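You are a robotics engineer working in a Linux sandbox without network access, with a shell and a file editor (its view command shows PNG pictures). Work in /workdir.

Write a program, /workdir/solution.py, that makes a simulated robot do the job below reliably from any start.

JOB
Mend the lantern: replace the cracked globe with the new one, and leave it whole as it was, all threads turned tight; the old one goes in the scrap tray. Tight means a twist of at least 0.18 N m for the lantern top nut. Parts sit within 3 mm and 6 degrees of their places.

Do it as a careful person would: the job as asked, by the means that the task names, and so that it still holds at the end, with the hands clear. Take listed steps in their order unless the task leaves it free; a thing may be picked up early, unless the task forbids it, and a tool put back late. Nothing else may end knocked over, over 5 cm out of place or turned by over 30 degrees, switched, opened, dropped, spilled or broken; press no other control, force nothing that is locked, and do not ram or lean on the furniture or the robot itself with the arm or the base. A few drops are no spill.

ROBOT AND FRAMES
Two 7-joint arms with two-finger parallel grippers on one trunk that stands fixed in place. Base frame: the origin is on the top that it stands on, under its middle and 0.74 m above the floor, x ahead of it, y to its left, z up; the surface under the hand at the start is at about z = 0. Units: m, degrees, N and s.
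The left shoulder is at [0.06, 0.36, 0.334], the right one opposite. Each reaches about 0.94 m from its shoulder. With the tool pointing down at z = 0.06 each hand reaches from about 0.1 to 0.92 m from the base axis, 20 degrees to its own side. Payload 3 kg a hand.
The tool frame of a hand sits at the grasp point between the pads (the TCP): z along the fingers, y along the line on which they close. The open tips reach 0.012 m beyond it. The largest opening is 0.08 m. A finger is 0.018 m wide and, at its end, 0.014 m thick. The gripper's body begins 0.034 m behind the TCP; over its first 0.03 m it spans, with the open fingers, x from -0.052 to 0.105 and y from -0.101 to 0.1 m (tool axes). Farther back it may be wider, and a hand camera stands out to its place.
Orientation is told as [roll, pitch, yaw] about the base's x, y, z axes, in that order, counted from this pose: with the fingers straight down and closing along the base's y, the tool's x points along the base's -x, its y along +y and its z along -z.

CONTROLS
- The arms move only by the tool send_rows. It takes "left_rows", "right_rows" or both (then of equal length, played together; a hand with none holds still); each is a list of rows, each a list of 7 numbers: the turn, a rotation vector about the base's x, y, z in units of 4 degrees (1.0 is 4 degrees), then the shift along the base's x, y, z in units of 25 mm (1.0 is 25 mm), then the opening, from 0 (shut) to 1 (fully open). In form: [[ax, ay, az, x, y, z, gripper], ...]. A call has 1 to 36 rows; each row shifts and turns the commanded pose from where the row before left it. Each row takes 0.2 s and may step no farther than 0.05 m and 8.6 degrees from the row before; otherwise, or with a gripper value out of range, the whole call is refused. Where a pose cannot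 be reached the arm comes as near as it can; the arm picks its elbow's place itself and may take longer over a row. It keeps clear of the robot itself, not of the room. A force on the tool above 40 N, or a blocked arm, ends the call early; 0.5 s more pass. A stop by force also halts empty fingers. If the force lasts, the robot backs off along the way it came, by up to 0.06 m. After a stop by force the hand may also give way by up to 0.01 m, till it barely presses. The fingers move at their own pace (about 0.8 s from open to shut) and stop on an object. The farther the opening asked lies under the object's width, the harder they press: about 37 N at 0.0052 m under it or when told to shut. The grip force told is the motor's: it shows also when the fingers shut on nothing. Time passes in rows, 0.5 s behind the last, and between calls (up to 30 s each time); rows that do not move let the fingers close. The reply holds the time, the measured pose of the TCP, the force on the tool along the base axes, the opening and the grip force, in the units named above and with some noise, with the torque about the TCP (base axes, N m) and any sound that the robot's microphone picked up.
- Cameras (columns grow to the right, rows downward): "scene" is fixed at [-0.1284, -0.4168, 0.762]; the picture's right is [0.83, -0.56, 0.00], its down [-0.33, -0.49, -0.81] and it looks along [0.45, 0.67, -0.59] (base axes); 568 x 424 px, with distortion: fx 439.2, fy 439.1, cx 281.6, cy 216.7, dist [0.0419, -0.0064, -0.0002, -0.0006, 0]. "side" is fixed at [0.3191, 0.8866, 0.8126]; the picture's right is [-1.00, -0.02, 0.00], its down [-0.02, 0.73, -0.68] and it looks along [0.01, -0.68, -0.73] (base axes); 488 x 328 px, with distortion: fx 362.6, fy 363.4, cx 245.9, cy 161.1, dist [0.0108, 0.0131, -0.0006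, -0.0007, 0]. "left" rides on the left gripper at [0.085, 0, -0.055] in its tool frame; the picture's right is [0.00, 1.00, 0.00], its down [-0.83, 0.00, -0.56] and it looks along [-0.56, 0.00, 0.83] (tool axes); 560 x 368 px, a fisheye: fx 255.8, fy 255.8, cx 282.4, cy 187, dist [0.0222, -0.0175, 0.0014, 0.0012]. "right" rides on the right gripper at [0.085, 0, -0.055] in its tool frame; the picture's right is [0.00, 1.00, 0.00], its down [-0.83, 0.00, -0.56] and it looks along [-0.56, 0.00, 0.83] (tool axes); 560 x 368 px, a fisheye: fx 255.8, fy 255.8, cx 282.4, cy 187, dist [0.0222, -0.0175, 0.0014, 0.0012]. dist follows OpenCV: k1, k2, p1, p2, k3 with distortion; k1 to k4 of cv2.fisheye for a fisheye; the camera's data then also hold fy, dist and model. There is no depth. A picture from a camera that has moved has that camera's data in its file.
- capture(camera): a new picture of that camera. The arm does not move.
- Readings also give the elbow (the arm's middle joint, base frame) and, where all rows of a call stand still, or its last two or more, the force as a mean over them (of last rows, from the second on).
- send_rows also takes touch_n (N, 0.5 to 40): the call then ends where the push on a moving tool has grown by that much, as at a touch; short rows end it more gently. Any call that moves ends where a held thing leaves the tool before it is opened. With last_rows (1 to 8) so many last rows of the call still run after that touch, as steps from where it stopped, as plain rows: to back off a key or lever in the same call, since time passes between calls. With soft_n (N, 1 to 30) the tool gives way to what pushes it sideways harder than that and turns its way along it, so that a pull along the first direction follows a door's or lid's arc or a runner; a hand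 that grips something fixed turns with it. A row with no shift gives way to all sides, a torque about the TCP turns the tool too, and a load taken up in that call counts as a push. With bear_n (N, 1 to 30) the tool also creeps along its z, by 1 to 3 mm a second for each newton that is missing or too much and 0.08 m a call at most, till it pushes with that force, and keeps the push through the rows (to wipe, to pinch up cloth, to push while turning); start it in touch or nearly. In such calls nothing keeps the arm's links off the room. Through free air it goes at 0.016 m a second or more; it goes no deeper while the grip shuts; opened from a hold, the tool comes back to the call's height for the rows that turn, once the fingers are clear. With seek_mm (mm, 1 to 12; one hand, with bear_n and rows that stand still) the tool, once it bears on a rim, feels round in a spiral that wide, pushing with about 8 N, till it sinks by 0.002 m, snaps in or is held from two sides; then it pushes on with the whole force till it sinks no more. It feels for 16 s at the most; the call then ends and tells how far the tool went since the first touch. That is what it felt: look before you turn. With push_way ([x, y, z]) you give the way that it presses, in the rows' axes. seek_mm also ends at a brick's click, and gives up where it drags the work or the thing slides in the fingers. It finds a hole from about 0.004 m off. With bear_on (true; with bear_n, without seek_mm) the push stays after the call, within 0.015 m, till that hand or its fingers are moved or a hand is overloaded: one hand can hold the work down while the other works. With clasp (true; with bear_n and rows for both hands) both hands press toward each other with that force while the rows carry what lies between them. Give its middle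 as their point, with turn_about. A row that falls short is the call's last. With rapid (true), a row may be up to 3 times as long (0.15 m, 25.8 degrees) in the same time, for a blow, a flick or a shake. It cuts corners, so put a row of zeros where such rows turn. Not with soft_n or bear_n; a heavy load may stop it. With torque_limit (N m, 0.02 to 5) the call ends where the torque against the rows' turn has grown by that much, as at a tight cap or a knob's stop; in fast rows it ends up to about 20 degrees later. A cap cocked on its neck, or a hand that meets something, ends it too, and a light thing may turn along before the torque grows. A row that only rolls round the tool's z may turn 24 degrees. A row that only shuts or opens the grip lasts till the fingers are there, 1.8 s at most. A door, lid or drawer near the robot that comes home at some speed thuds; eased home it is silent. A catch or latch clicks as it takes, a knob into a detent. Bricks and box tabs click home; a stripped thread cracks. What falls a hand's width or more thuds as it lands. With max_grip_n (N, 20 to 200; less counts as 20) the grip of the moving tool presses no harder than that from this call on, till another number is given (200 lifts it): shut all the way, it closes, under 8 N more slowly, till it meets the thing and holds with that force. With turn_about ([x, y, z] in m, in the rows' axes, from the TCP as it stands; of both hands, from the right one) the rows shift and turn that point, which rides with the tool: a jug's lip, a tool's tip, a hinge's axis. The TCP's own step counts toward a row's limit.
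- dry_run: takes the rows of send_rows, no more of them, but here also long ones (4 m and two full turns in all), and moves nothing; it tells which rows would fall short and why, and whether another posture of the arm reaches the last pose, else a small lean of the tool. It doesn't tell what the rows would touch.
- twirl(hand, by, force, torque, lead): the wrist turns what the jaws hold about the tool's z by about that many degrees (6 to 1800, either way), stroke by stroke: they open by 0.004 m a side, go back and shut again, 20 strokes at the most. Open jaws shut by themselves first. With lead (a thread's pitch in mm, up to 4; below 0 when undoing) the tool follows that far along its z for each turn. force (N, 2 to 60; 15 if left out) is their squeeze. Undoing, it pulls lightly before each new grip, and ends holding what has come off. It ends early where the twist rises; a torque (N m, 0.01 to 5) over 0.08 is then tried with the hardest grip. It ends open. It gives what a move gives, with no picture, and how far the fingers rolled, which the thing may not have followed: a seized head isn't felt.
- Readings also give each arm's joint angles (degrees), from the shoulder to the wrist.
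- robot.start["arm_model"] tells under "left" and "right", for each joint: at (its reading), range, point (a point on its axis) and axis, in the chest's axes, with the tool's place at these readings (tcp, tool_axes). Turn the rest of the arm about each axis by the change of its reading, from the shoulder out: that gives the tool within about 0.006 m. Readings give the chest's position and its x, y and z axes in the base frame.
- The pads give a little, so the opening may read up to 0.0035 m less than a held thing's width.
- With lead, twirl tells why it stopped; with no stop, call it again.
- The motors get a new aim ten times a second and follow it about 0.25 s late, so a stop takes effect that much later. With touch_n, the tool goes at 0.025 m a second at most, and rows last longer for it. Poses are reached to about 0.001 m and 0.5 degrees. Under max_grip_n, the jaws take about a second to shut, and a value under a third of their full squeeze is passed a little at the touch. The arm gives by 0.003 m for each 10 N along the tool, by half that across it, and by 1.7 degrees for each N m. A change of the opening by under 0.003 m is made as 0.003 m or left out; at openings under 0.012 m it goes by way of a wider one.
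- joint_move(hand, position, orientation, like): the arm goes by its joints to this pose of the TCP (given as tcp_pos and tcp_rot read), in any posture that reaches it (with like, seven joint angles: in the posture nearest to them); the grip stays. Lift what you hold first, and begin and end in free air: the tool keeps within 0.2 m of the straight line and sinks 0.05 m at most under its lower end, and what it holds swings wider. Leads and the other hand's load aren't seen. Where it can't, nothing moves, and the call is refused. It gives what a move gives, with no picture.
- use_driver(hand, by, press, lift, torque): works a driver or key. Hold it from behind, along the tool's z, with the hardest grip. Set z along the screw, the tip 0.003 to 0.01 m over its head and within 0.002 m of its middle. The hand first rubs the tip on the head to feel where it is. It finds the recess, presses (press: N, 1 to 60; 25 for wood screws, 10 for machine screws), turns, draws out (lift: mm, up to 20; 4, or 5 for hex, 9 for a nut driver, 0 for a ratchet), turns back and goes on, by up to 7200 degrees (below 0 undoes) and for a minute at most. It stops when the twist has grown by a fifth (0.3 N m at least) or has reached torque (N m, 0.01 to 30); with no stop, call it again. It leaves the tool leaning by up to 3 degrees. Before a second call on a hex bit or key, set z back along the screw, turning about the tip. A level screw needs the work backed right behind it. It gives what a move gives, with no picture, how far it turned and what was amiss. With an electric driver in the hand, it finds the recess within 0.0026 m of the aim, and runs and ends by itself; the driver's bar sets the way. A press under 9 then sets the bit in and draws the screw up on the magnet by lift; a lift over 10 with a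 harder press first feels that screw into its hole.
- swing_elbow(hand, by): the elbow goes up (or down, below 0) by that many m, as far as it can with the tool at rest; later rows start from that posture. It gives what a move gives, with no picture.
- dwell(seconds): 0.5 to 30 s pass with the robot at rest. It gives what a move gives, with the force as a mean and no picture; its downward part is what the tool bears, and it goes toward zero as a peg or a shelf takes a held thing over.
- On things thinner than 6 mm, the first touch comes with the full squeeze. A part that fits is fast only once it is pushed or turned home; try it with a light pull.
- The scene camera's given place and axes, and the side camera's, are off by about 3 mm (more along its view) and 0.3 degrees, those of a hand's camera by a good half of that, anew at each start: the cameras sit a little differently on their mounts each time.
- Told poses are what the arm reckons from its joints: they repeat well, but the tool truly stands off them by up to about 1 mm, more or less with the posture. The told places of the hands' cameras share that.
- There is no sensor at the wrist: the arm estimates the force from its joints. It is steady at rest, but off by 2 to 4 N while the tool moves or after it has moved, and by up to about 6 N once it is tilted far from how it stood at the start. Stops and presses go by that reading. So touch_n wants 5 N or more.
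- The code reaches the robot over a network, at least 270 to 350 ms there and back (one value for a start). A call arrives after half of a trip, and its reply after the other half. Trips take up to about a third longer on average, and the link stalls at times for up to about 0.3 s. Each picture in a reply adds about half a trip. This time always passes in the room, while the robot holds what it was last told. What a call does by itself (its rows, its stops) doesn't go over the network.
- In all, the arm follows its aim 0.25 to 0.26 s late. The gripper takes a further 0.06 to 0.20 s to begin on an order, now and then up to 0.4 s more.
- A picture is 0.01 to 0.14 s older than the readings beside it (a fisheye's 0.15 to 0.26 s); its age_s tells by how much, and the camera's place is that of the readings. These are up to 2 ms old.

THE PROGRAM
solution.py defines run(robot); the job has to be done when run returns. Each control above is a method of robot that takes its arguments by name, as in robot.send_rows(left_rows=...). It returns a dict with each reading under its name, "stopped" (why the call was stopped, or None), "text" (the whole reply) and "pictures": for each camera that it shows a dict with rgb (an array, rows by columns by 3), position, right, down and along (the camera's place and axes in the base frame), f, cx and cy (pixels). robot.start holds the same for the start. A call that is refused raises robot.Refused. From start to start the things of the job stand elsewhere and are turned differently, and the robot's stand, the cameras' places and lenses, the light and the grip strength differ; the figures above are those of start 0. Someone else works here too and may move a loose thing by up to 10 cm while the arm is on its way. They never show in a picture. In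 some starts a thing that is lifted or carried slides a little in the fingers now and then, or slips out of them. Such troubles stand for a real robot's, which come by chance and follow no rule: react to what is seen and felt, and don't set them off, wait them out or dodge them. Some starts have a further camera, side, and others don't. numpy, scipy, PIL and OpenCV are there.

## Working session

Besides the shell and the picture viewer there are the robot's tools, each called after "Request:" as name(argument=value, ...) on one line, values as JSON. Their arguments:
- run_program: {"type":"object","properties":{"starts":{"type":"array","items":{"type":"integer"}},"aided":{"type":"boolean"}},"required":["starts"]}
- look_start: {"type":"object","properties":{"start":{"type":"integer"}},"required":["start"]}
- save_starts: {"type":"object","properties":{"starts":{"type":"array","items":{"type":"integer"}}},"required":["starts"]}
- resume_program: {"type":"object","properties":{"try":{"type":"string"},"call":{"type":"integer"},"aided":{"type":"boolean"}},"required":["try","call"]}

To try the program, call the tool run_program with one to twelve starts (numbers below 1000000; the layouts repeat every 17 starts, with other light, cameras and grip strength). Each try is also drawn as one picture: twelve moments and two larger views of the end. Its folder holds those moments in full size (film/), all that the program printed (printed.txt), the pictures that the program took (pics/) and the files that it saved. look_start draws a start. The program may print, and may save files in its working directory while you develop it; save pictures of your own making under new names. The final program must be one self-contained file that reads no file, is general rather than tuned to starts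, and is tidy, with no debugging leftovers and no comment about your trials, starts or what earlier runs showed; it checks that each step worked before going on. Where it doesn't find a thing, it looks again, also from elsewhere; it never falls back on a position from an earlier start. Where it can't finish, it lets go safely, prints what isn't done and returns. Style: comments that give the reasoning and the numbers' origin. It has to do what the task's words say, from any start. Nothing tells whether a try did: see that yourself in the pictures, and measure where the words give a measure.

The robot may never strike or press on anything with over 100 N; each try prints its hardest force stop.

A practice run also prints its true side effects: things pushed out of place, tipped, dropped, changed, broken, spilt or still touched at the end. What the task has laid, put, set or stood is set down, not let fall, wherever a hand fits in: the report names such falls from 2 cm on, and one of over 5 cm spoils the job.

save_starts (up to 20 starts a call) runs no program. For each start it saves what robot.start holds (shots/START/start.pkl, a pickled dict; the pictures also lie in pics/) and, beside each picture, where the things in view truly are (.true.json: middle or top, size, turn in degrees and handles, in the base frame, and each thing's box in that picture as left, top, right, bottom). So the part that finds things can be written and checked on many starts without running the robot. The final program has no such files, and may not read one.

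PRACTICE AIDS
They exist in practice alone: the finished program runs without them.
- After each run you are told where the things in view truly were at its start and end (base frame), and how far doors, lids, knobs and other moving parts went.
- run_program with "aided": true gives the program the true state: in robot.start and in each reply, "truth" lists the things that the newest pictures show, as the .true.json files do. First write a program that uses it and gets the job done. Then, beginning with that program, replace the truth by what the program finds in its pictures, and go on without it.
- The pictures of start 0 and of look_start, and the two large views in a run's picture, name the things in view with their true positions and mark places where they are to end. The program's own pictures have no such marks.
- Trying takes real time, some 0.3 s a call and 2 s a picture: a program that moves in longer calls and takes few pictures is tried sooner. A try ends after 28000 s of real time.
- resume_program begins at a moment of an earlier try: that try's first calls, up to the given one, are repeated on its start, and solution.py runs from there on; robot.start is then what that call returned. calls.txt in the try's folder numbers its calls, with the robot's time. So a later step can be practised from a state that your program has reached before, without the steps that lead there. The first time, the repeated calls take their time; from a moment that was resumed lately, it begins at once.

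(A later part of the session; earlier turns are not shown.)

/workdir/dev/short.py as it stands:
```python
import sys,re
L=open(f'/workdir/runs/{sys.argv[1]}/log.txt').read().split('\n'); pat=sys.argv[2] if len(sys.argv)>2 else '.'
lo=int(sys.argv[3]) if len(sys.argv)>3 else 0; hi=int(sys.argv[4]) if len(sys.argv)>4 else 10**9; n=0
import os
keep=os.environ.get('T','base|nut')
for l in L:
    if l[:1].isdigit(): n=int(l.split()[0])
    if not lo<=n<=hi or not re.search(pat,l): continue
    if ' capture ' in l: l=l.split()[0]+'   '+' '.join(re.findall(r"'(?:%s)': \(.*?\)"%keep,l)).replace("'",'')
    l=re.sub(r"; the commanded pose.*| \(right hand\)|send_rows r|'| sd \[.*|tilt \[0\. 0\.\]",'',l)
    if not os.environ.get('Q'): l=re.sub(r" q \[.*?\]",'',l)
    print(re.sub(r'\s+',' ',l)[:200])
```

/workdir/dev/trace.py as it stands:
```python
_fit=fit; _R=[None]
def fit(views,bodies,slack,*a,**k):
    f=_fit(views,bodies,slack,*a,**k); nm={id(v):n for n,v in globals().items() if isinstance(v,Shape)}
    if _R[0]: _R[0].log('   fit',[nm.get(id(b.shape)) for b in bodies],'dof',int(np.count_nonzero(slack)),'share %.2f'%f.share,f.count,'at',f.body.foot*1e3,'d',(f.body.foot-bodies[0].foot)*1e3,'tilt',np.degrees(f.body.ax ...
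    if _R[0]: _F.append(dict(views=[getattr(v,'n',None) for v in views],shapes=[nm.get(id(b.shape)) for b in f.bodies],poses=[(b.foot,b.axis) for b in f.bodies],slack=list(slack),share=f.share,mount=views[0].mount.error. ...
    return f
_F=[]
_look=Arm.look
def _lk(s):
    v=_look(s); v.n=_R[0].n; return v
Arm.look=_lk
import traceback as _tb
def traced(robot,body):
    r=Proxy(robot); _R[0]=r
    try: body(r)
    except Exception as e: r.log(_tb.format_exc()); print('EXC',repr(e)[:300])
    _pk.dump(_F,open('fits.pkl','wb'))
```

```bash
cd /workdir; wc -l src/*; ls runs | tail -30; cat dev/build.sh; cat dev/sh.sh
```

```text
  177 src/a_geo.py
  264 src/b_vision.py
  151 src/c_search.py
  217 src/d_arm.py
  186 src/e_bench.py
  200 src/f_sight.py
  209 src/g_hands.py
  135 src/h_nut.py
  142 src/i_job.py
 1681 total
029_start67
029_start68
029_start69
029_start70
029_start76
029_start78
030_start61
030_start69
030_start71
030_start72
030_start73
030_start74
030_start75
030_start77
030_start79
030_start81
030_start82
030_start97
031_start72
031_start83
031_start84
031_start85
031_start86
031_start87
031_start88
031_start89
031_start93
031_start94
031_start95
031_start96
#!/bin/bash
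# build.sh            -> final solution ; build.sh x.py -> sources + proxy + experiment
cd /workdir; first=1; : > solution.py
for f in src/[a-y]_*.py; do [ $first = 1 ] || printf '\n\n' >> solution.py; first=0; cat $f >> solution.py; done
if [ -n "$1" ]; then printf '\n\n' >> solution.py; cat dev/proxy.py dev/trace.py >> solution.py; for x in "$@"; do cat dev/$x >> solution.py; done; fi
python3 -m py_compile solution.py
#!/bin/bash
# sh.sh RUN lo hi [regex]
T="${T:-new}" python3 /workdir/dev/short.py $1 "${4:-^[0-9]|fit|LOWER}" $2 $3 | grep -v 'dry every' | sed -E 's/ tilt \[.*//; s/ F \[[^]]*\] Mz [^ ]*//' | cut -c1-${W:-150}
```

```bash
cd /workdir; cat src/a_geo.py src/b_vision.py
```

```text
"""Mend the gas lantern: undo the top nut, lift off the hood, the vent ring and the cracked globe,
stand that in the scrap tray, build the lantern up again round the new globe and tighten the nut.

One arm does the work while the other keeps out of its way. The parts are solids of revolution:
each is found by its colour and then placed to a fraction of a millimetre by fitting its outline
to the hand camera's pictures. Lengths are in metres and angles in degrees, unless noted.
"""
import cv2
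import numpy as np
from scipy import ndimage
from scipy.spatial.transform import Rotation

MM = 0.001
UP = np.array([0.0, 0.0, 1.0])
FINGERS_DOWN = np.diag([-1.0, 1.0, -1.0])   # the tool's axes at roll = pitch = yaw = 0


def turn(vector):
    """The rotation matrix of a rotation vector (radians)."""
    return cv2.Rodrigues(np.asarray(vector, float))[0]


def turn_between(start, end):
    """The rotation vector (radians, base axes) that takes one set of axes to another."""
    return Rotation.from_matrix(end @ start.T).as_rotvec()


def unit(vector):
    return vector / max(np.linalg.norm(vector), 1e-12)


def level(heading):
    """The level unit vector with this heading (degrees from the base's x)."""
    return np.array([np.cos(np.radians(heading)), np.sin(np.radians(heading)), 0.0])


def heading_of(vector):
    return np.degrees(np.arctan2(vector[1], vector[0]))


def degrees_between(a, b):
    return np.degrees(np.arccos(np.clip(unit(a) @ unit(b), -1, 1)))


def tool_axes(heading, slant=0.0):
    """Fingers down and the hand camera facing the heading; a slant leans the back of the
    hand that way, which brings the camera over the TCP (straight above it at 57 degrees)."""
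    return turn(np.radians(heading) * UP) @ turn([0, np.radians(slant), 0]) @ FINGERS_DOWN


def axes_along(axis):
    """Any right-handed axes whose z is the given one."""
    x = unit(np.cross([0.0, 1.0, 0.0] if abs(axis[1]) < 0.9 else UP, axis))
    return np.column_stack([x, np.cross(axis, x), axis])


class Shape:
    """A solid of revolution. Sizes are given in mm as (radius, height over its foot).

    outline: its outer profile, bottom to top.  rims: circles that show as sharp edges.
    walls: (radius, from, to) of cylinders whose outline shows.  lines: circles that show
    as a thin pale line (the end of a glass tube).  bore: the radius of a hollow middle.
    """

    def __init__(self, outline, rims=(), walls=(), lines=(), bore=0.0, clear=False):
        self.r, self.z = np.array(outline, float).T * MM
        self.z = self.z + 1e-7 * np.arange(len(self.z))   # np.interp wants rising heights
        self.rims, self.walls, self.lines = (np.array(x, float) * MM for x in (rims, walls, lines))
        self.bore, self.clear = bore * MM, clear
        self.radius, self.height = self.r.max(), self.z[-1]

    def radius_at(self, z):
        return np.interp(z, self.z, self.r, left=-1.0, right=-1.0)


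class Body:
    """A shape at a place: the middle of its foot, and its axis."""

    def __init__(self, shape, foot, axis=UP):
        self.shape, self.foot, self.axis = shape, np.array(foot, float), unit(np.array(axis, float))

    def at(self, height):
        return self.foot + height * self.axis

    @property
    def middle(self):
        return self.at(self.shape.height / 2)

    @property
    def lean(self):
        return degrees_between(self.axis, UP)

    @property
    def lying(self):
        return self.lean > 45

    @property
    def sole(self):
        """The middle of what it rests on, standing or lying."""
        return self.middle - self.shape.radius * UP if self.lying else self.foot

    def shifted(self, shift):
        return Body(self.shape, self.foot + shift, self.axis)

    def seen_from(self, origin, axes):
        return Body(self.shape, axes.T @ (self.foot - origin), axes.T @ self.axis)

    def carried_to(self, origin, axes):
        return Body(self.shape, origin + axes @ self.foot, axes @ self.axis)

    def cylindrical(self, points):
        offset = points - self.foot
        z = offset @ self.axis
        return np.sqrt(np.maximum((offset * offset).sum(-1) - z * z, 0)), z

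    def gap(self, points):
        """The distance from these points to the body's outer hull; 0 inside it."""
        r, z = self.cylindrical(points)
        heights = np.union1d(self.shape.z, np.arange(0, self.shape.height, 3 * MM))
        beside = np.maximum(r[..., None] - self.shape.radius_at(heights), 0)
        return np.hypot(beside, z[..., None] - heights).min(-1)

    def hull(self):
        """Points round the body's outer profile."""
        a = np.linspace(0, 2 * np.pi, 10, False)
        rings = [np.column_stack([r * np.cos(a), r * np.sin(a), 0 * a + z]) for r, z in zip(self.shape.r, self.shape.z)]
        return self.foot + np.concatenate(rings) @ axes_along(self.axis).T


# The parts' sizes, measured in close pictures taken with the hand camera from many sides.
NUT = Shape([(12.85, 0), (12.85, 12.6), (12, 13)], walls=[(13, 1, 12)],
            rims=[(12.85, 0.1), (13, 12.6), (4.4, 13)])
HOOD = Shape([(43.9, 0), (43.9, 2.1), (15.9, 11), (15.9, 24.4), (15, 25)], walls=[(16, 13, 24)],
             rims=[(43.9, 2.1), (15.9, 11), (16.1, 24.4), (3.45, 25.1)])
RING = Shape([(24.5, 0), (24.5, 6), (29, 6), (29, 9), (22, 9), (22, 21)], walls=[(22, 10, 20)],
             rims=[(29, 9.2), (22, 21.2), (3.4, 21.2)])
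NEW_GLOBE = Shape([(28, 0), (28, 70)], lines=[(26.9, 70.2)], bore=25.5, clear=True)
OLD_GLOBE = Shape([(28, 0), (28, 70)], rims=[(28, 70), (25.7, 70)], walls=[(28, 8, 68)], bore=25.5)
LYING_GLOBE = Shape([(28, 0), (28, 70)], rims=[(28, 0), (28, 70)], walls=[(28, 4, 66)], bore=25.5)   # either one
SOLID_GLOBE = Shape([(30, 0), (30, 70)])   # for what a globe hides, with a margin
BASE = Shape([(60.5, 0), (60.5, 34.4), (50.5, 47.5), (13, 56), (13, 73), (34.3, 73), (34.3, 83), (3, 83), (3, 197)],
             rims=[(60.6, 34.4), (50.5, 47.6), (34.4, 83.2), (31.1, 83)], walls=[(3, 150, 195)])
TRAY = Shape([(100, 0), (100, 30)], clear=True)   # the circle round it; it hides nothing
ROD_TOP = BASE.height
TRAY_FLOOR = 4 * MM
THREAD_LENGTH = 6 * MM   # how far over its seat the nut rests before its thread has taken


class Part:
    """A part of the lantern: its shape, the height of its foot in the whole lantern, and how it
    is held: the TCP's height over its foot and its width there (all mm), the hand's slant
    (degrees) and the most that the fingers may squeeze (N; 200 is no limit)."""

    def __init__(self, shape, seat, grip, width, slant=0.0, force=200):
        self.shape, self.seat, self.grip, self.width = shape, seat * MM, grip * MM, width * MM
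        self.slant, self.force = slant, force


# The fingertips, 12 mm beyond the TCP, stay some 2 mm over whatever lies under them. The ring is
# held a little higher, or the rod would meet the palm. The rod stands 50 mm out of a globe, so
# a globe is held at a slant that lets the rod pass the palm, and, being glass, gently.
PARTS = {
    "nut": Part(NUT, 187, 13.7, 25),
    "hood": Part(HOOD, 162, 25.2, 32),
    "ring": Part(RING, 141, 24.5, 44),
    "old globe": Part(OLD_GLOBE, 77, 58, 56, slant=45, force=20),
    "new globe": Part(NEW_GLOBE, 77, 58, 56, slant=45, force=20),
}
MENDED = ["new globe", "ring", "hood", "nut"]   # bottom to top, as the leaflet lists them


def resting(name, place, heading=None):
    """A part on the level support at this place: upright, or a globe on its side along a heading."""
    if heading is None:
        return Body(PARTS[name].shape, place)
    axis = level(heading)
    return Body(LYING_GLOBE, place + LYING_GLOBE.radius * UP - LYING_GLOBE.height / 2 * axis, axis)
class Mount:
    """How far a camera sits off its told place: a shift and a turn in its own axes."""

    def __init__(self):
        self.error = np.zeros(6)
        self.known = False


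class View:
    """A picture with its camera; for a hand camera also the hand's (place, axes, opening)."""

    def __init__(self, picture, mount=None, hand=None):
        self.rgb = np.asarray(picture["rgb"], np.float32)
        self.told_place = np.array(picture["position"], float)
        told = np.column_stack([picture[k] for k in ("right", "down", "along")])
        self.told_axes = Rotation.from_matrix(told).as_matrix()
        self.focal = np.array([picture["f"], picture.get("fy", picture["f"])], float)
        self.centre = np.array([picture["cx"], picture["cy"]], float)
        self.dist = np.r_[np.array(picture.get("dist", ()), float), np.zeros(5)]
        self.fisheye = picture.get("model") == "fisheye"
        self.mount, self.hand = mount or Mount(), hand
        self.colours = self.slopes = None

    def pose(self, nudge=0.0):
        error = self.mount.error + nudge
        return self.told_place + self.told_axes @ error[:3], self.told_axes @ turn(error[3:])

    def project(self, points, nudge=0.0):
        """Pixels of points in the base frame; far off the picture for those behind the camera."""
        place, axes = self.pose(nudge)
        x, y, z = np.moveaxis((points - place) @ axes, -1, 0)
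        k = self.dist
        if self.fisheye:
            r = np.maximum(np.hypot(x, y), 1e-9)
            angle = np.minimum(np.arctan2(r, z), 1.5)
            a = angle * angle
            scale = angle * (1 + a * (k[0] + a * (k[1] + a * (k[2] + a * k[3])))) / r
            u, v = x * scale, y * scale
        else:
            z = np.maximum(z, 0.5 * np.hypot(x, y) + 1e-6)
            x, y = x / z, y / z
            a = x * x + y * y
            scale = 1 + a * (k[0] + a * (k[1] + a * k[4]))
            u = x * scale + 2 * k[2] * x * y + k[3] * (a + 2 * x * x)
            v = y * scale + k[2] * (a + 2 * y * y) + 2 * k[3] * x * y
        return np.stack([u, v], -1) * self.focal + self.centre

    def shows(self, pixels, border=3):
        """Which pixels lie in the picture (a fisheye's is black beyond 62 degrees)."""
        rows, columns = self.rgb.shape[:2]
        u, v = pixels[..., 0], pixels[..., 1]
        inside = (u > border) & (u < columns - 1 - border) & (v > border) & (v < rows - 1 - border)
        if self.fisheye:
            inside &= np.linalg.norm(pixels - self.centre, axis=-1) < 0.5 * columns - 8 - border
        return inside

    def behind_hand(self, points):
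        """Which points the hand itself hides or holds between its pads."""
        if self.hand is None:
            return np.zeros(points.shape[:-1], bool)
        tcp, axes, opening = self.hand
        eye = (self.pose()[0] - tcp) @ axes
        way = (points - tcp) @ axes - eye
        way = np.where(np.abs(way) < 1e-9, 1e-9, way)
        half = opening / 2
        boxes = [((-24 * MM, -0.11, -0.1), (24 * MM, 0.11, -32 * MM))]
        for side in (-1, 1):   # pad and shank of each finger, 1.5 mm too large all round
            boxes.append(((-10.5 * MM, side * (half - 1.5 * MM), -7 * MM),
                          (10.5 * MM, side * (half + 17 * MM), 13.5 * MM)))
            boxes.append(((-12 * MM, side * (half + 6 * MM), -34 * MM),
                          (12 * MM, side * (half + 30 * MM), -2 * MM)))
        hidden = np.zeros(points.shape[:-1], bool)
        for corners in boxes:
            a, b = ((np.array(corner) - eye) / way for corner in corners)
            enter, leave = np.minimum(a, b).max(-1), np.maximum(a, b).min(-1)
            hidden |= (enter < leave) & (enter < 1) & (leave > 0)
        return hidden

    def visible(self, points, bodies=()):
        """Which points are in the picture and hidden neither by the hand nor by these bodies."""
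        seen = self.shows(self.project(points)) & ~self.behind_hand(points)
        way = self.pose()[0] - points
        steps = (0.7 + 150 * np.linspace(0, 1, 60) ** 2) * MM
        sight = points[:, None] + steps[:, None] * way[:, None]
        for body in bodies:
            if not body.shape.clear:
                r, z = body.cylindrical(sight)
                seen &= ~((r < body.shape.radius_at(z) - 0.15 * MM) & (r > body.shape.bore)).any(1)
        return seen


def sample(image, pixels, how=cv2.INTER_LINEAR):
    """The image's values at an array of pixels."""
    flat = pixels.reshape(-1, 2).astype(np.float32)
    count = len(flat)
    flat = np.concatenate([flat, np.zeros((1000 - count % 1000, 2), np.float32)]).reshape(-1, 1000, 2)
    values = cv2.remap(image, flat, None, how, borderMode=cv2.BORDER_REPLICATE)
    return values.reshape((-1,) + image.shape[2:])[:count].reshape(pixels.shape[:-1] + image.shape[2:])


def outline_points(view, body, bodies=(), spacing=3.0):
    """Points on the body's visible edges, about `spacing` pixels apart: their places, the
    edges' directions, and for pale lines their width in pixels (0 for plain edges)."""
    shape, axes = body.shape, axes_along(body.axis)
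    eye = (view.pose()[0] - body.foot) @ axes
    per_metre = view.focal[0] / np.linalg.norm(eye - [0, 0, shape.height / 2])
    points, ways, widths = [], [], []
    circles = [(r, z, 0.0) for r, z in shape.rims] + [(r, z, 2.4 * MM * per_metre) for r, z in shape.lines]
    for r, z, width in circles:
        a = np.linspace(0, 2 * np.pi, int(np.clip(2 * np.pi * r * per_metre / spacing, 12, 120)), False)
        points.append(np.column_stack([r * np.cos(a), r * np.sin(a), np.full_like(a, z)]))
        ways.append(np.column_stack([-np.sin(a), np.cos(a), 0 * a]))
        widths.append(np.full_like(a, width))
    aside = np.hypot(eye[0], eye[1])
    for r, low, high in shape.walls:
        if aside > 1.5 * r:
            length = (high - low) * per_metre * aside / np.linalg.norm(eye - [0, 0, high])
            z = np.linspace(low, high, int(np.clip(length / spacing, 2, 40)))
            for a in np.arctan2(eye[1], eye[0]) + np.arccos(r / aside) * np.array([-1, 1]):
                points.append(np.column_stack([0 * z + r * np.cos(a), 0 * z + r * np.sin(a), z]))
                ways.append(np.tile(UP, (len(z), 1)))
                widths.append(0 * z)
    points = body.foot + np.concatenate(points) @ axes.T
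    seen = view.visible(points, [body, *bodies])
    return points[seen], (np.concatenate(ways) @ axes.T)[seen], np.concatenate(widths)[seen]


def in_picture(view, points, ways):
    """The pixels of points on an edge, and the edge's directions in the picture."""
    pixels = view.project(points)
    along = view.project(points + 0.1 * MM * ways) - pixels
    return pixels, along / np.maximum(np.linalg.norm(along, axis=1, keepdims=True), 1e-9)


def find_edges(view, points, ways, widths, reach):
    """Search across each expected edge, `reach` pixels to either side.

    Gives the pixels found, the directions searched in, and the contrast there (grey levels).
    """
    pixels, along = in_picture(view, points, ways)
    across = along[:, ::-1] * [-1, 1]
    step = 0.5
    offsets = np.arange(-reach - 6, reach + 6.1, step)
    line = pixels[:, None] + offsets[:, None] * across[:, None]
    profile = sum(sample(view.rgb, line + s * along[:, None], cv2.INTER_CUBIC) for s in (-1, 0, 1)) / 3
    # Both filters are scaled so that a sharp step or line gives about its own contrast.
    response = 4 * np.linalg.norm(ndimage.gaussian_filter1d(profile, 0.7 / step, 1, order=1), axis=2)
    for width in np.unique(widths[widths > 0]):
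        sigma = max(0.9, 0.45 * width) / step
        ridge = -ndimage.gaussian_filter1d(profile[widths == width] @ [0.5, 0.4, 0.1], sigma, 1, order=2)
        response[widths == width] = 3 * sigma ** 2 * np.maximum(ridge, 0)
    peaks = np.zeros_like(response)
    inner = response[:, 1:-1]
    peaks[:, 1:-1] = inner * ((inner >= response[:, :-2]) & (inner > response[:, 2:]))
    # A near edge is preferred to a stronger one farther off.
    worth = np.sqrt(peaks) * np.exp(-(offsets / reach) ** 2) * (np.abs(offsets) <= reach)
    best = np.clip(worth.argmax(1), 1, len(offsets) - 2)
    index = np.arange(len(points))
    before, top, after = (response[index, best + i] for i in (-1, 0, 1))
    between = np.clip(0.5 * (before - after) / np.minimum(before - 2 * top + after, -1e-6), -0.5, 0.5)
    found = pixels + (offsets[best] + step * between)[:, None] * across
    return found, across, top * (worth[index, best] > 0)


class Fit:
    """What a fit gave: the bodies, the share of their visible edges found in place, how many
    edge points there were, and the pose's standard deviations."""

    def __init__(self, bodies, share, count, spread):
        self.bodies, self.body = bodies, bodies[0]
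        self.share, self.count, self.spread = share, count, spread

    @property
    def weight(self):
        """The evidence for it: among clutter a wrong fit finds some 40 % of its edges by chance."""
        return (self.share - 0.4) * np.sqrt(self.count) * (self.count > 50)

    def sure(self, share=0.55):
        return self.share > share and self.count > 30


def fit(views, bodies, slack, frame=np.eye(3), others=(), reaches=(8, 4, 2.5, 2), mount=None):
    """Move the bodies, as one, until their edges lie on those in the views.

    slack: how far they may shift along (m) and turn about (radians) the frame's axes, as
    standard deviations. With a mount given, the camera's error is solved for as well.
    """
    # The task gives the mount's error as about 1.6 mm (more along the view) and 0.17 degrees.
    camera_slack = [2 * MM, 2 * MM, 3 * MM, 0.004, 0.004, 0.004] if mount else [0] * 6
    slack = np.r_[slack, camera_slack].astype(float)
    free = np.flatnonzero(slack > 0)
    pivot = bodies[0].middle
    total = np.r_[np.zeros(6), mount.error if mount else np.zeros(6)]

    def moved(points, change):
        return pivot + frame @ change[:3] + (points - pivot) @ turn(frame @ change[3:6]).T

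    for reach in reaches:
        edges = []
        for view in views:
            parts = [outline_points(view, body, [*bodies, *others]) for body in bodies]
            points, ways, widths = (np.concatenate(x) for x in zip(*parts))
            if len(points):
                edges.append((view, points, *find_edges(view, points, ways, widths, reach)))
        if not edges:
            return Fit(bodies, 0.0, 0, slack)

        def misses(change):
            return np.concatenate([((view.project(moved(points, change), change[6:]) - found) * across).sum(1)
                                   for view, points, found, across, _ in edges])

        contrast = np.concatenate([edge[4] for edge in edges])
        trust = np.clip((contrast - 3) / 9, 0, 1)   # grain alone gives some 3 grey levels
        change = np.zeros(12)
        miss = misses(change)
        slopes = np.column_stack([(misses(1e-5 * np.eye(12)[i]) - miss) / 1e-5 for i in free])
        for scale in reach * np.array([0.8, 0.5, 0.35, 0.25, 0.25]):
            # Neighbouring points err alike, so each counts as good to 0.7 px only.
            weight = trust / (1 + ((miss + slopes @ change[free]) / scale) ** 2) ** 2 / 0.7 ** 2
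            normal = slopes.T @ (weight[:, None] * slopes) + np.diag(slack[free] ** -2.0)
            change[free] = -np.linalg.solve(normal, slopes.T @ (weight * miss) + total[free] / slack[free] ** 2)
        miss = miss + slopes @ change[free]
        bodies = [Body(b.shape, moved(b.foot, change), turn(frame @ change[3:6]) @ b.axis) for b in bodies]
        pivot = bodies[0].middle
        total += change
        if mount:
            mount.error = total[6:].copy()
    spread = np.zeros(12)
    spread[free] = np.sqrt(np.diag(np.linalg.inv(normal)))
    return Fit(bodies, np.mean((np.abs(miss) < 0.8) & (contrast > 6)), len(miss), spread)


def best_fit(views, bodies, slack, shifts, **options):
    """An edge can settle on its neighbour's, so the fit is begun from several places, until
    one finds 70 % of the edges (a right fit finds 60 to 95 %, a wrong one under 40 %)."""
    best = None
    for shift in shifts:
        found = fit(views, [body.shifted(shift) for body in bodies], slack, **options)
        if best is None or found.share > best.share:
            best = found
        if best.share > 0.7:
            break
    return best


def scan(views, body, others=()):
    """Slide a body over the table, up to 36 mm each way, to where most of its outline lies on edges
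    that run the right way. Gives that share and the body there, as a start for a fit."""
    steps = np.arange(-12, 13) * 3 * MM
    shifts = np.stack(np.meshgrid(steps, steps, [0.0]), -1).reshape(-1, 3)
    votes = [np.zeros((len(shifts), 20))]   # so that a handful of points cannot win
    for view in views:
        if view.slopes is None:
            u, v = (ndimage.gaussian_filter(view.rgb, (0.8, 0.8, 0), order=o) for o in ((0, 1, 0), (1, 0, 0)))
            view.slopes = cv2.GaussianBlur(np.dstack([(u * u - v * v).sum(2), (2 * u * v).sum(2)]), (0, 0), 1.0)
        points, ways, _ = outline_points(view, body, others, spacing=5.0)
        if len(points):
            x, y = in_picture(view, points, ways)[1].T
            slopes = sample(view.slopes, view.project(points + shifts[:, None]))
            across = slopes[..., 0] * (y * y - x * x) - slopes[..., 1] * 2 * x * y
            votes.append(np.sqrt(np.clip(across / 16, 0, 1)))   # full marks at 4 grey levels per pixel
    shares = np.hstack(votes).mean(1)
    return shares.max(), body.shifted(shifts[shares.argmax()])
```

```bash
cd /workdir; cat src/c_search.py src/d_arm.py
```

```text
def ramp(value, start, end):
    """0 at start, 1 at end, linear between."""
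    return np.clip((value - start) / (end - start), 0, 1).astype(np.float32)


def colours(view):
    """Maps (0 to 1) of what each pixel looks like.

    Colours are taken as log(red/green) and log(blue/green) against the blue table in the same
    picture, which cancels shade, exposure and colour cast. The table scatters by about 0.03;
    teal lies near (-0.4, -0.15), yellow near (0.35, -1), grey near (0.2, -0.15), the sooty
    globe near (0.4, -0.35) and glass seen through both walls near (0.07, -0.1).
    """
    if view.colours is None:
        logs = np.log(cv2.GaussianBlur(view.rgb, (0, 0), 1.0) + 4)
        red, blue, bright = logs[..., 0] - logs[..., 1], logs[..., 2] - logs[..., 1], logs[..., 1]
        top = np.stack(np.meshgrid(np.arange(0.1, 0.8, 0.01), np.arange(-0.5, 0.5, 0.01), [0.0]), -1)
        pixels = view.project(top.reshape(-1, 3))
        u, v = pixels[view.shows(pixels)].astype(int).T
        usual = np.column_stack([red[v, u], blue[v, u], bright[v, u]])
        usual = usual[(usual[:, 1] - usual[:, 0] > 0.15) & (usual[:, 0] > -0.45) & (usual[:, 1] > 0.02)]
        table = np.median(usual, 0) if len(usual) > 30 else (-0.2, 0.15, 4.8)
        red, blue, bright = red - table[0], blue - table[1], bright - table[2]
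        # A pale line: bright against both sides, in whichever direction it runs.
        grey = np.log(view.rgb @ np.float32([0.5, 0.4, 0.1]) + 4)
        xx, yy, xy = (ndimage.gaussian_filter(grey, 1.2, order=o) for o in ((0, 2), (2, 0), (1, 1)))
        ridge = np.hypot((xx - yy) / 2, xy) - (xx + yy) / 2
        bluish = ramp(red, 0.14, 0.10) * ramp(red, -0.16, -0.12) * ramp(bright, -0.9, -0.6)
        view.colours = {
            "table": bluish * ramp(np.abs(blue - 0.025), 0.10, 0.07) * ramp(red, 0.09, 0.06),
            "teal": ramp(red, -0.08, -0.16) * ramp(blue, -0.02, -0.07),
            "yellow": ramp(blue, -0.4, -0.55) * ramp(red, 0.05, 0.15) * ramp(red + 0.5 * blue, 0.25, 0.1),
            "grey": ramp(red, 0.08, 0.13) * ramp(red, 0.38, 0.3) * ramp(blue, -0.36, -0.28),
            "soot": ramp(red, 0.1, 0.2) * ramp(blue, -0.08, -0.15) * ramp(bright, 0.1, -0.15),
            "glass": bluish * ramp(blue, -0.03, -0.06) * ramp(bright, -0.1, 0.05),
            "line": ramp(ridge, 0.004, 0.016) * cv2.erode(bluish, np.ones((3, 3))),
        }
    return view.colours


class Plan:
    """A square grid on the table, for looking at pictures as if from straight above."""

    def __init__(self, centre=(0.4, 0.0), half=0.65, cell=2.5 * MM):
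        steps = np.arange(-half, half + cell / 2, cell)
        self.cell = cell
        self.xy = np.stack(np.meshgrid(centre[0] + steps, centre[1] + steps, indexing="ij"), -1)

    def points(self, height):
        return np.concatenate([self.xy, np.full_like(self.xy[..., :1], height)], -1)

    def lay_out(self, view, cue, height):
        """The cue as it lies on the level plane at this height, and where that plane shows."""
        pixels = view.project(self.points(height))
        shown = view.shows(pixels)
        return sample(colours(view)[cue], pixels) * shown, shown.astype(np.float32)

    def ring_mean(self, image, inner, outer):
        """For each cell, the image's mean between two radii round it."""
        steps = np.arange(-int(outer / self.cell) - 1, int(outer / self.cell) + 2) * self.cell
        radius = np.hypot(*np.meshgrid(steps, steps))
        kernel = ramp(radius, outer + self.cell / 2, outer - self.cell / 2)
        if inner > 0:
            kernel *= ramp(radius, inner - self.cell / 2, inner + self.cell / 2)
        return cv2.filter2D(image, -1, kernel / kernel.sum(), borderType=cv2.BORDER_CONSTANT)

    def score(self, views, pattern):
        """How well each cell matches a pattern of (cue, height, inner, outer radius, weight).

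        The better half of the views that show a cell count, so a thing may be hidden in some.
        """
        scores = []
        for view in views:
            total, laid = 0.0, {}
            for cue, height, inner, outer, weight in pattern:
                if (cue, height) not in laid:
                    laid[cue, height] = self.lay_out(view, cue, height)
                total = total + weight * self.ring_mean(laid[cue, height][0], inner, outer)
            shown = np.min([shown for _, shown in laid.values()], 0)
            scores.append(np.where(shown > 0, total, -9.0))
        scores = -np.sort(-np.array(scores), 0)
        counted = np.maximum(((scores > -9).sum(0) + 1) // 2, 1)
        return np.take_along_axis(np.cumsum(scores, 0), counted[None] - 1, 0)[0] / counted

    def peaks(self, score, least, most=4):
        """The best places as (score, point on the table), at least 25 mm apart."""
        score, found = score.copy(), []
        while len(found) < most and score.max() > least:
            cell = np.unravel_index(score.argmax(), score.shape)
            found.append((score[cell], np.r_[self.xy[cell], 0.0]))
            score[np.linalg.norm(self.xy - self.xy[cell], axis=-1) < 25 * MM] = -9
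        return found


def find_tray(views):
    """The middle of the scrap tray (yellow, 150 x 130 mm, its rim 30 mm high), or None. At the
    rim's height every view shows it whole, with some outer wall added on the near side; what
    most views agree on is the rim's rectangle."""
    plan = Plan()
    laid = [plan.lay_out(view, "yellow", 0.03) for view in views]
    agreed = sum(image for image, _ in laid) > 0.55 * np.maximum(sum(shown for _, shown in laid), 1)
    labels, count = ndimage.label(ndimage.binary_fill_holes(ndimage.binary_opening(agreed, iterations=2)))
    best, least = None, 0.05
    for label in range(1, count + 1):
        (x, y), sides, _ = cv2.minAreaRect(plan.xy[labels == label].astype(np.float32))
        misfit = abs(max(sides) - 0.15) + abs(min(sides) - 0.13)
        if misfit < least:
            best, least = np.array([x, y, 0.0]), misfit
    return best


class Room:
    """Where the space over the table is free, by carving: whatever a camera sees the bare
    table through is empty, and the rest, up to TALLEST, counts as solid."""

    CELL = 0.0125
    TALLEST = 0.28   # the leaflet, the tallest thing on the table, is 0.265 m high

    def __init__(self):
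        self.corner = np.array([-0.2, -0.75, 2 * MM])
        shape = (96, 121, 32)
        self.points = self.corner + self.CELL * np.stack(np.indices(shape), -1)
        self.solid = self.points[..., 2] < self.TALLEST
        self.gaps = None

    def carve(self, view):
        table = cv2.erode(colours(view)["table"], np.ones((3, 3)))
        points = self.points[self.solid]
        pixels = view.project(points)
        empty = view.shows(pixels) & (sample(table, pixels) > 0.8)
        empty[empty] = ~view.behind_hand(points[empty])
        self.solid[self.solid] = ~empty
        self.gaps = None

    def forget(self, middle, radius):
        """Clear the column over a thing that is kept track of by itself."""
        self.solid[np.linalg.norm(self.points[..., :2] - middle[:2], axis=-1) < radius] = False
        self.gaps = None

    def gap(self, points):
        """The distance from these points to anything solid."""
        if self.gaps is None:
            # Things stand on the table and overhang their foot by 45 degrees and 50 mm at
            # most (a plant's leaves); what floats beyond is only space that no picture covered.
            standing = self.solid & ndimage.binary_dilation(self.solid[..., 0], iterations=4)[..., None]
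            for layer in range(1, standing.shape[2]):
                standing[..., layer] &= ndimage.binary_dilation(standing[..., layer - 1], np.ones((3, 3)))
            self.gaps = (ndimage.distance_transform_edt(~standing) - 0.5) * self.CELL
        cells = np.moveaxis((points - self.corner) / self.CELL, -1, 0)
        above = np.maximum(points[..., 2] - self.points[0, 0, -1, 2], 0)
        return ndimage.map_coordinates(self.gaps, cells, order=1, mode="nearest") + above
class Unfinished(Exception):
    """A step did not work."""


class NoWay(Unfinished):
    """The arm cannot get there without coming too near something."""


class Hopeless(Exception):
    """Trying again would not help."""


def hand_spheres(opening):
    """The hand and flange as spheres (x, y, z, radius in the tool's frame): the task's
    figures, filled in from pictures of one hand taken with the other. All but the fingers'
    are some 5 mm too large, because spheres leave a box's corners bare."""
    half = opening / 2 / MM
    spheres = [(-40, 0, -50, 24), (-40, 0, -75, 24), (90, 0, -60, 30), (55, 0, -75, 20),   # cameras
               (0, 0, -120, 53), (0, 0, -160, 55), (0, 65, -150, 43), (0, 0, -210, 59), (0, 0, -255, 59)]
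    spheres += [(0, y, -56, 27) for y in range(-80, 81, 20)] + [(0, y, -88, 39) for y in range(-78, 79, 26)]
    for side in (-1, 1):
        spheres += [(0, side * (half + 7), 3, 9), (0, side * (half + 17), -18, 12)]
    return np.array(spheres, float) * MM


class Arm:
    """One arm: its readings, its kinematics and its moves. A pose is (place, axes)."""

    def __init__(self, robot, readings, side):
        self.robot, self.readings, self.side = robot, readings, side
        self.mount = Mount()
        self.asked = 0.08   # the opening last asked for
        self.aim = self.pose   # the commanded pose, which each row moves on from
        self.idle_torques = []   # what was read about the vertical with empty jaws
        model = readings["arm_model"][side]
        chest, axes = np.array(readings["chest position"]), np.array(readings["chest axes"]).T
        self.rest, self.limits = np.radians(model["at"]), np.radians(model["range"])
        self.pivots = chest + np.array(model["point"]) @ axes.T
        self.hinges = np.array([unit(axes @ axis) for axis in np.array(model["axis"])])
        self.rest_tcp = chest + axes @ model["tcp"]
        self.rest_axes = Rotation.from_matrix(axes @ np.array(model["tool_axes"]).T).as_matrix()
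        self.shoulder = self.pivots[1]
        # The two arms' joints count in mirrored senses. "Twist" is the hand's heading against
        # the arm's own; the last joint allows some 165 degrees to either side of mid_twist.
        self.sense = np.sign(self.hinges[0, 2])
        self.mid_twist = -self.sense * np.degrees(self.limits[6].mean())

    def reading(self, name):
        return np.array(self.readings[f"{self.side}_{name}"], float)

    @property
    def tcp(self):
        return self.reading("tcp_pos")

    @property
    def axes(self):
        return Rotation.from_euler("xyz", self.reading("tcp_rot"), degrees=True).as_matrix() @ FINGERS_DOWN

    @property
    def pose(self):
        return self.tcp, self.axes

    @property
    def opening(self):
        return float(self.reading("grip_width"))

    @property
    def joints(self):
        return np.radians(self.reading("joint angles"))

    @property
    def torque(self):
        """The torque on the hand about the vertical, less the reading's offset of up to 0.16 N m."""
        return self.reading("moment")[2] - np.median(self.idle_torques[-50:])

    def bearing(self, place):
        return heading_of(place - self.shoulder)

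    def twist(self, place, axes):
        """A pose's twist; of its two values near the last joint's ends, the hand's own if it is there."""
        twist = heading_of(axes[:, 1]) - 90 - self.bearing(place)
        here = degrees_between(axes[:, 1], self.axes[:, 1]) < 3
        near = self.mid_twist + here * 0.5 * (-self.sense * np.degrees(self.joints[6]) - self.mid_twist)
        return (twist - near + 180) % 360 - 180 + near

    def headings(self, place):
        """The headings that the last joint allows the hand at a place, 15 degrees apart."""
        return self.bearing(place) + self.mid_twist + np.arange(-135, 136, 15)

    def forward(self, joints):
        """The TCP, its axes, and each joint's point and axis at these joint angles."""
        axes, shift = np.eye(3), np.zeros(3)
        pivots, hinges = np.empty((7, 3)), np.empty((7, 3))
        for i in range(7):
            pivots[i], hinges[i] = axes @ self.pivots[i] + shift, axes @ self.hinges[i]
            axes = axes @ turn(self.hinges[i] * (joints[i] - self.rest[i]))
            shift = pivots[i] - axes @ self.pivots[i]
        return axes @ self.rest_tcp + shift, axes @ self.rest_axes, pivots, hinges

    def inverse(self, place, axes, joints=None):
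        """Joint angles for a pose, by damped steps from the given ones or from elbow up, and
        the least room left to a joint's end in degrees (-1 if the pose is not reached)."""
        if joints is None:
            joints = np.radians([self.sense * self.bearing(place), 15, 0, 110, 0, 55,
                                 -self.sense * self.twist(place, axes)])
        for _ in range(25):
            tcp, reached, pivots, hinges = self.forward(joints)
            miss = np.r_[place - tcp, 0.3 * turn_between(reached, axes)]
            if np.linalg.norm(miss) < MM:
                return joints, np.degrees(np.abs(self.limits - joints[:, None]).min())
            jacobian = np.vstack([np.cross(hinges, tcp - pivots).T, 0.3 * hinges.T])
            step = jacobian.T @ np.linalg.solve(jacobian @ jacobian.T + 2e-4 * np.eye(6), miss)
            joints = np.clip(joints + step * min(1, 0.4 / np.abs(step).max()), *self.limits.T)
        return joints, -1.0

    def link_spheres(self, joints, whole=False):
        """The wrist and forearm, or the whole arm, as spheres, by the links' width in pictures.
        The forearm bends out round the wrist, to 135 mm on the side of the other arm."""
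        _, _, pivots, hinges = self.forward(joints)
        shoulder, elbow, wrist = pivots[1], pivots[3], pivots[5]
        middles = list(np.linspace(wrist, elbow, 5))
        middles += [middles[i] + out * self.sense * hinges[5] for i, out in enumerate((0.065, 0.045))]
        if whole:
            middles += [*np.linspace(elbow, shoulder, 5), *np.linspace(shoulder, shoulder * [1, 1, 0.4], 5)]
        return np.column_stack([middles, np.full(len(middles), 0.08)])

    def call(self, control, **arguments):
        try:
            reply = getattr(self.robot, control)(**arguments)
        except self.robot.Refused as refusal:
            raise Unfinished(f"the robot refused {control}: {refusal}") from refusal
        self.readings.update({k: v for k, v in reply.items() if k.startswith(("left_", "right_"))})
        self.aim = self.pose
        if self.reading("grip_force") < 5:
            self.idle_torques.append(self.reading("moment")[2])
        return reply

    def look(self):
        picture = self.robot.capture(camera=self.side)["pictures"][self.side]
        return View(picture, self.mount, (self.tcp, self.axes, self.opening))

    def way(self, poses, step=0.035, swing=8.0):
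        """Poses in steps of at most `step` m and `swing` degrees along straight lines through
        the given ones. The hand turns about the vertical the way its last joint allows."""
        way = [poses[0]]
        for (a, from_axes), (b, to_axes) in zip(poses, poses[1:]):
            veer = (self.bearing(b) - self.bearing(a) + 180) % 360 - 180
            spin = np.radians(self.twist(b, to_axes) - self.twist(a, from_axes) + veer) * UP
            if degrees_between(from_axes[:, 0], to_axes[:, 0]) + degrees_between(from_axes[:, 1], to_axes[:, 1]) < 20:
                spin = 0 * UP
            tip = turn_between(from_axes, turn(-spin) @ to_axes)
            count = int(np.ceil(max(np.linalg.norm(b - a) / step, 1e-3,
                                    np.degrees(np.linalg.norm(spin) + np.linalg.norm(tip)) / swing)))
            way += [(a + share * (b - a), turn(share * spin) @ turn(share * tip) @ from_axes)
                    for share in np.arange(1, count + 1) / count]
        return way

    def rows(self, way):
        return [[float(x) for x in (*np.degrees(turn_between(r, s)) / 4, *(b - a) / 0.025, self.asked / 0.08)]
                for (a, r), (b, s) in zip(way, way[1:])]

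    def still(self, count):
        return [[0.0] * 6 + [self.asked / 0.08]] * count

    def send(self, rows, pressing=False, **options):
        """Play rows, 36 to a call; gives why they were stopped, or None."""
        for first in range(0, len(rows), 36):
            part, (place, axes) = rows[first:first + 36], self.aim
            reply = self.call("send_rows", **{f"{self.side}_rows": part}, **options)
            if reply["stopped"] or "out of reach" in reply["text"]:
                # The measured pose is now the commanded one.
                return (reply["stopped"] or "out of reach").split(";")[0].split(": ")[-1]
            for row in np.array(part):
                place, axes = place + 0.025 * row[3:6], turn(np.radians(4 * row[:3])) @ axes
            # The hand lands some 0.3 mm to any side of the commanded pose, anew with each move,
            # so a reading corrects the reckoning only in part; under a load, not at all.
            share = 0.0 if pressing else 0.2 if np.linalg.norm(self.tcp - place) < 3 * MM else 1.0
            self.aim = place + share * (self.tcp - place), turn(share * turn_between(axes, self.axes)) @ axes
        return None

    def can_follow(self, way):
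        """Whether the robot, which also keeps clear of itself, would get all along this way."""
        every = int(np.ceil(len(way) / 35))
        rows = self.rows(way[:-1:every] + way[-1:])
        return "fall short" not in self.robot.dry_run(**{f"{self.side}_rows": rows})["text"]

    def move(self, place=None, axes=None, step=0.035, swing=8.0, **options):
        goal = (self.aim[0] if place is None else place, self.aim[1] if axes is None else axes)
        return self.send(self.rows(self.way([self.aim, goal], step, swing)), **options)

    def grip(self, opening, force=None):
        self.asked = float(np.clip(opening, 0, 0.08))
        self.send(self.still(1), **({"max_grip_n": force} if force else {}))

    def bear(self, force, degrees=0.0, rise=0.0):
        """Press straight down with about this force while the hand turns (anticlockwise from
        above) and rises with a thread. Arm and pads are a spring of some 0.4 mm per N."""
        shift = self.tcp[2] + rise - 0.4 * MM * force - self.aim[0][2]
        count = int(np.ceil(max(abs(degrees) / 8, abs(shift) / (3 * MM), 1)))
        return self.send([[0, 0, degrees / count / 4, 0, 0, shift / count / 0.025, self.asked / 0.08]] * count, True)

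    def change_posture(self, joints):
        """Go to these joint angles through free air; gives whether the robot could."""
        place, axes, _, _ = self.forward(joints)
        angles = Rotation.from_matrix(axes @ FINGERS_DOWN).as_euler("xyz", degrees=True)
        try:
            return not self.call("joint_move", hand=self.side, position=place.tolist(), orientation=angles.tolist(),
                                 like=np.degrees(joints).tolist())["stopped"]
        except Unfinished:
            return False

    def raise_elbow(self):
        """Moves draw the elbow sideways, little by little; the plans count on it being up."""
        _, _, pivots, _ = self.forward(self.joints)
        sideways = unit(np.cross(pivots[5] - self.shoulder, UP))
        if abs((pivots[3] - self.shoulder) @ sideways) > 0.05:
            self.call("swing_elbow", hand=self.side, by=0.2)
```

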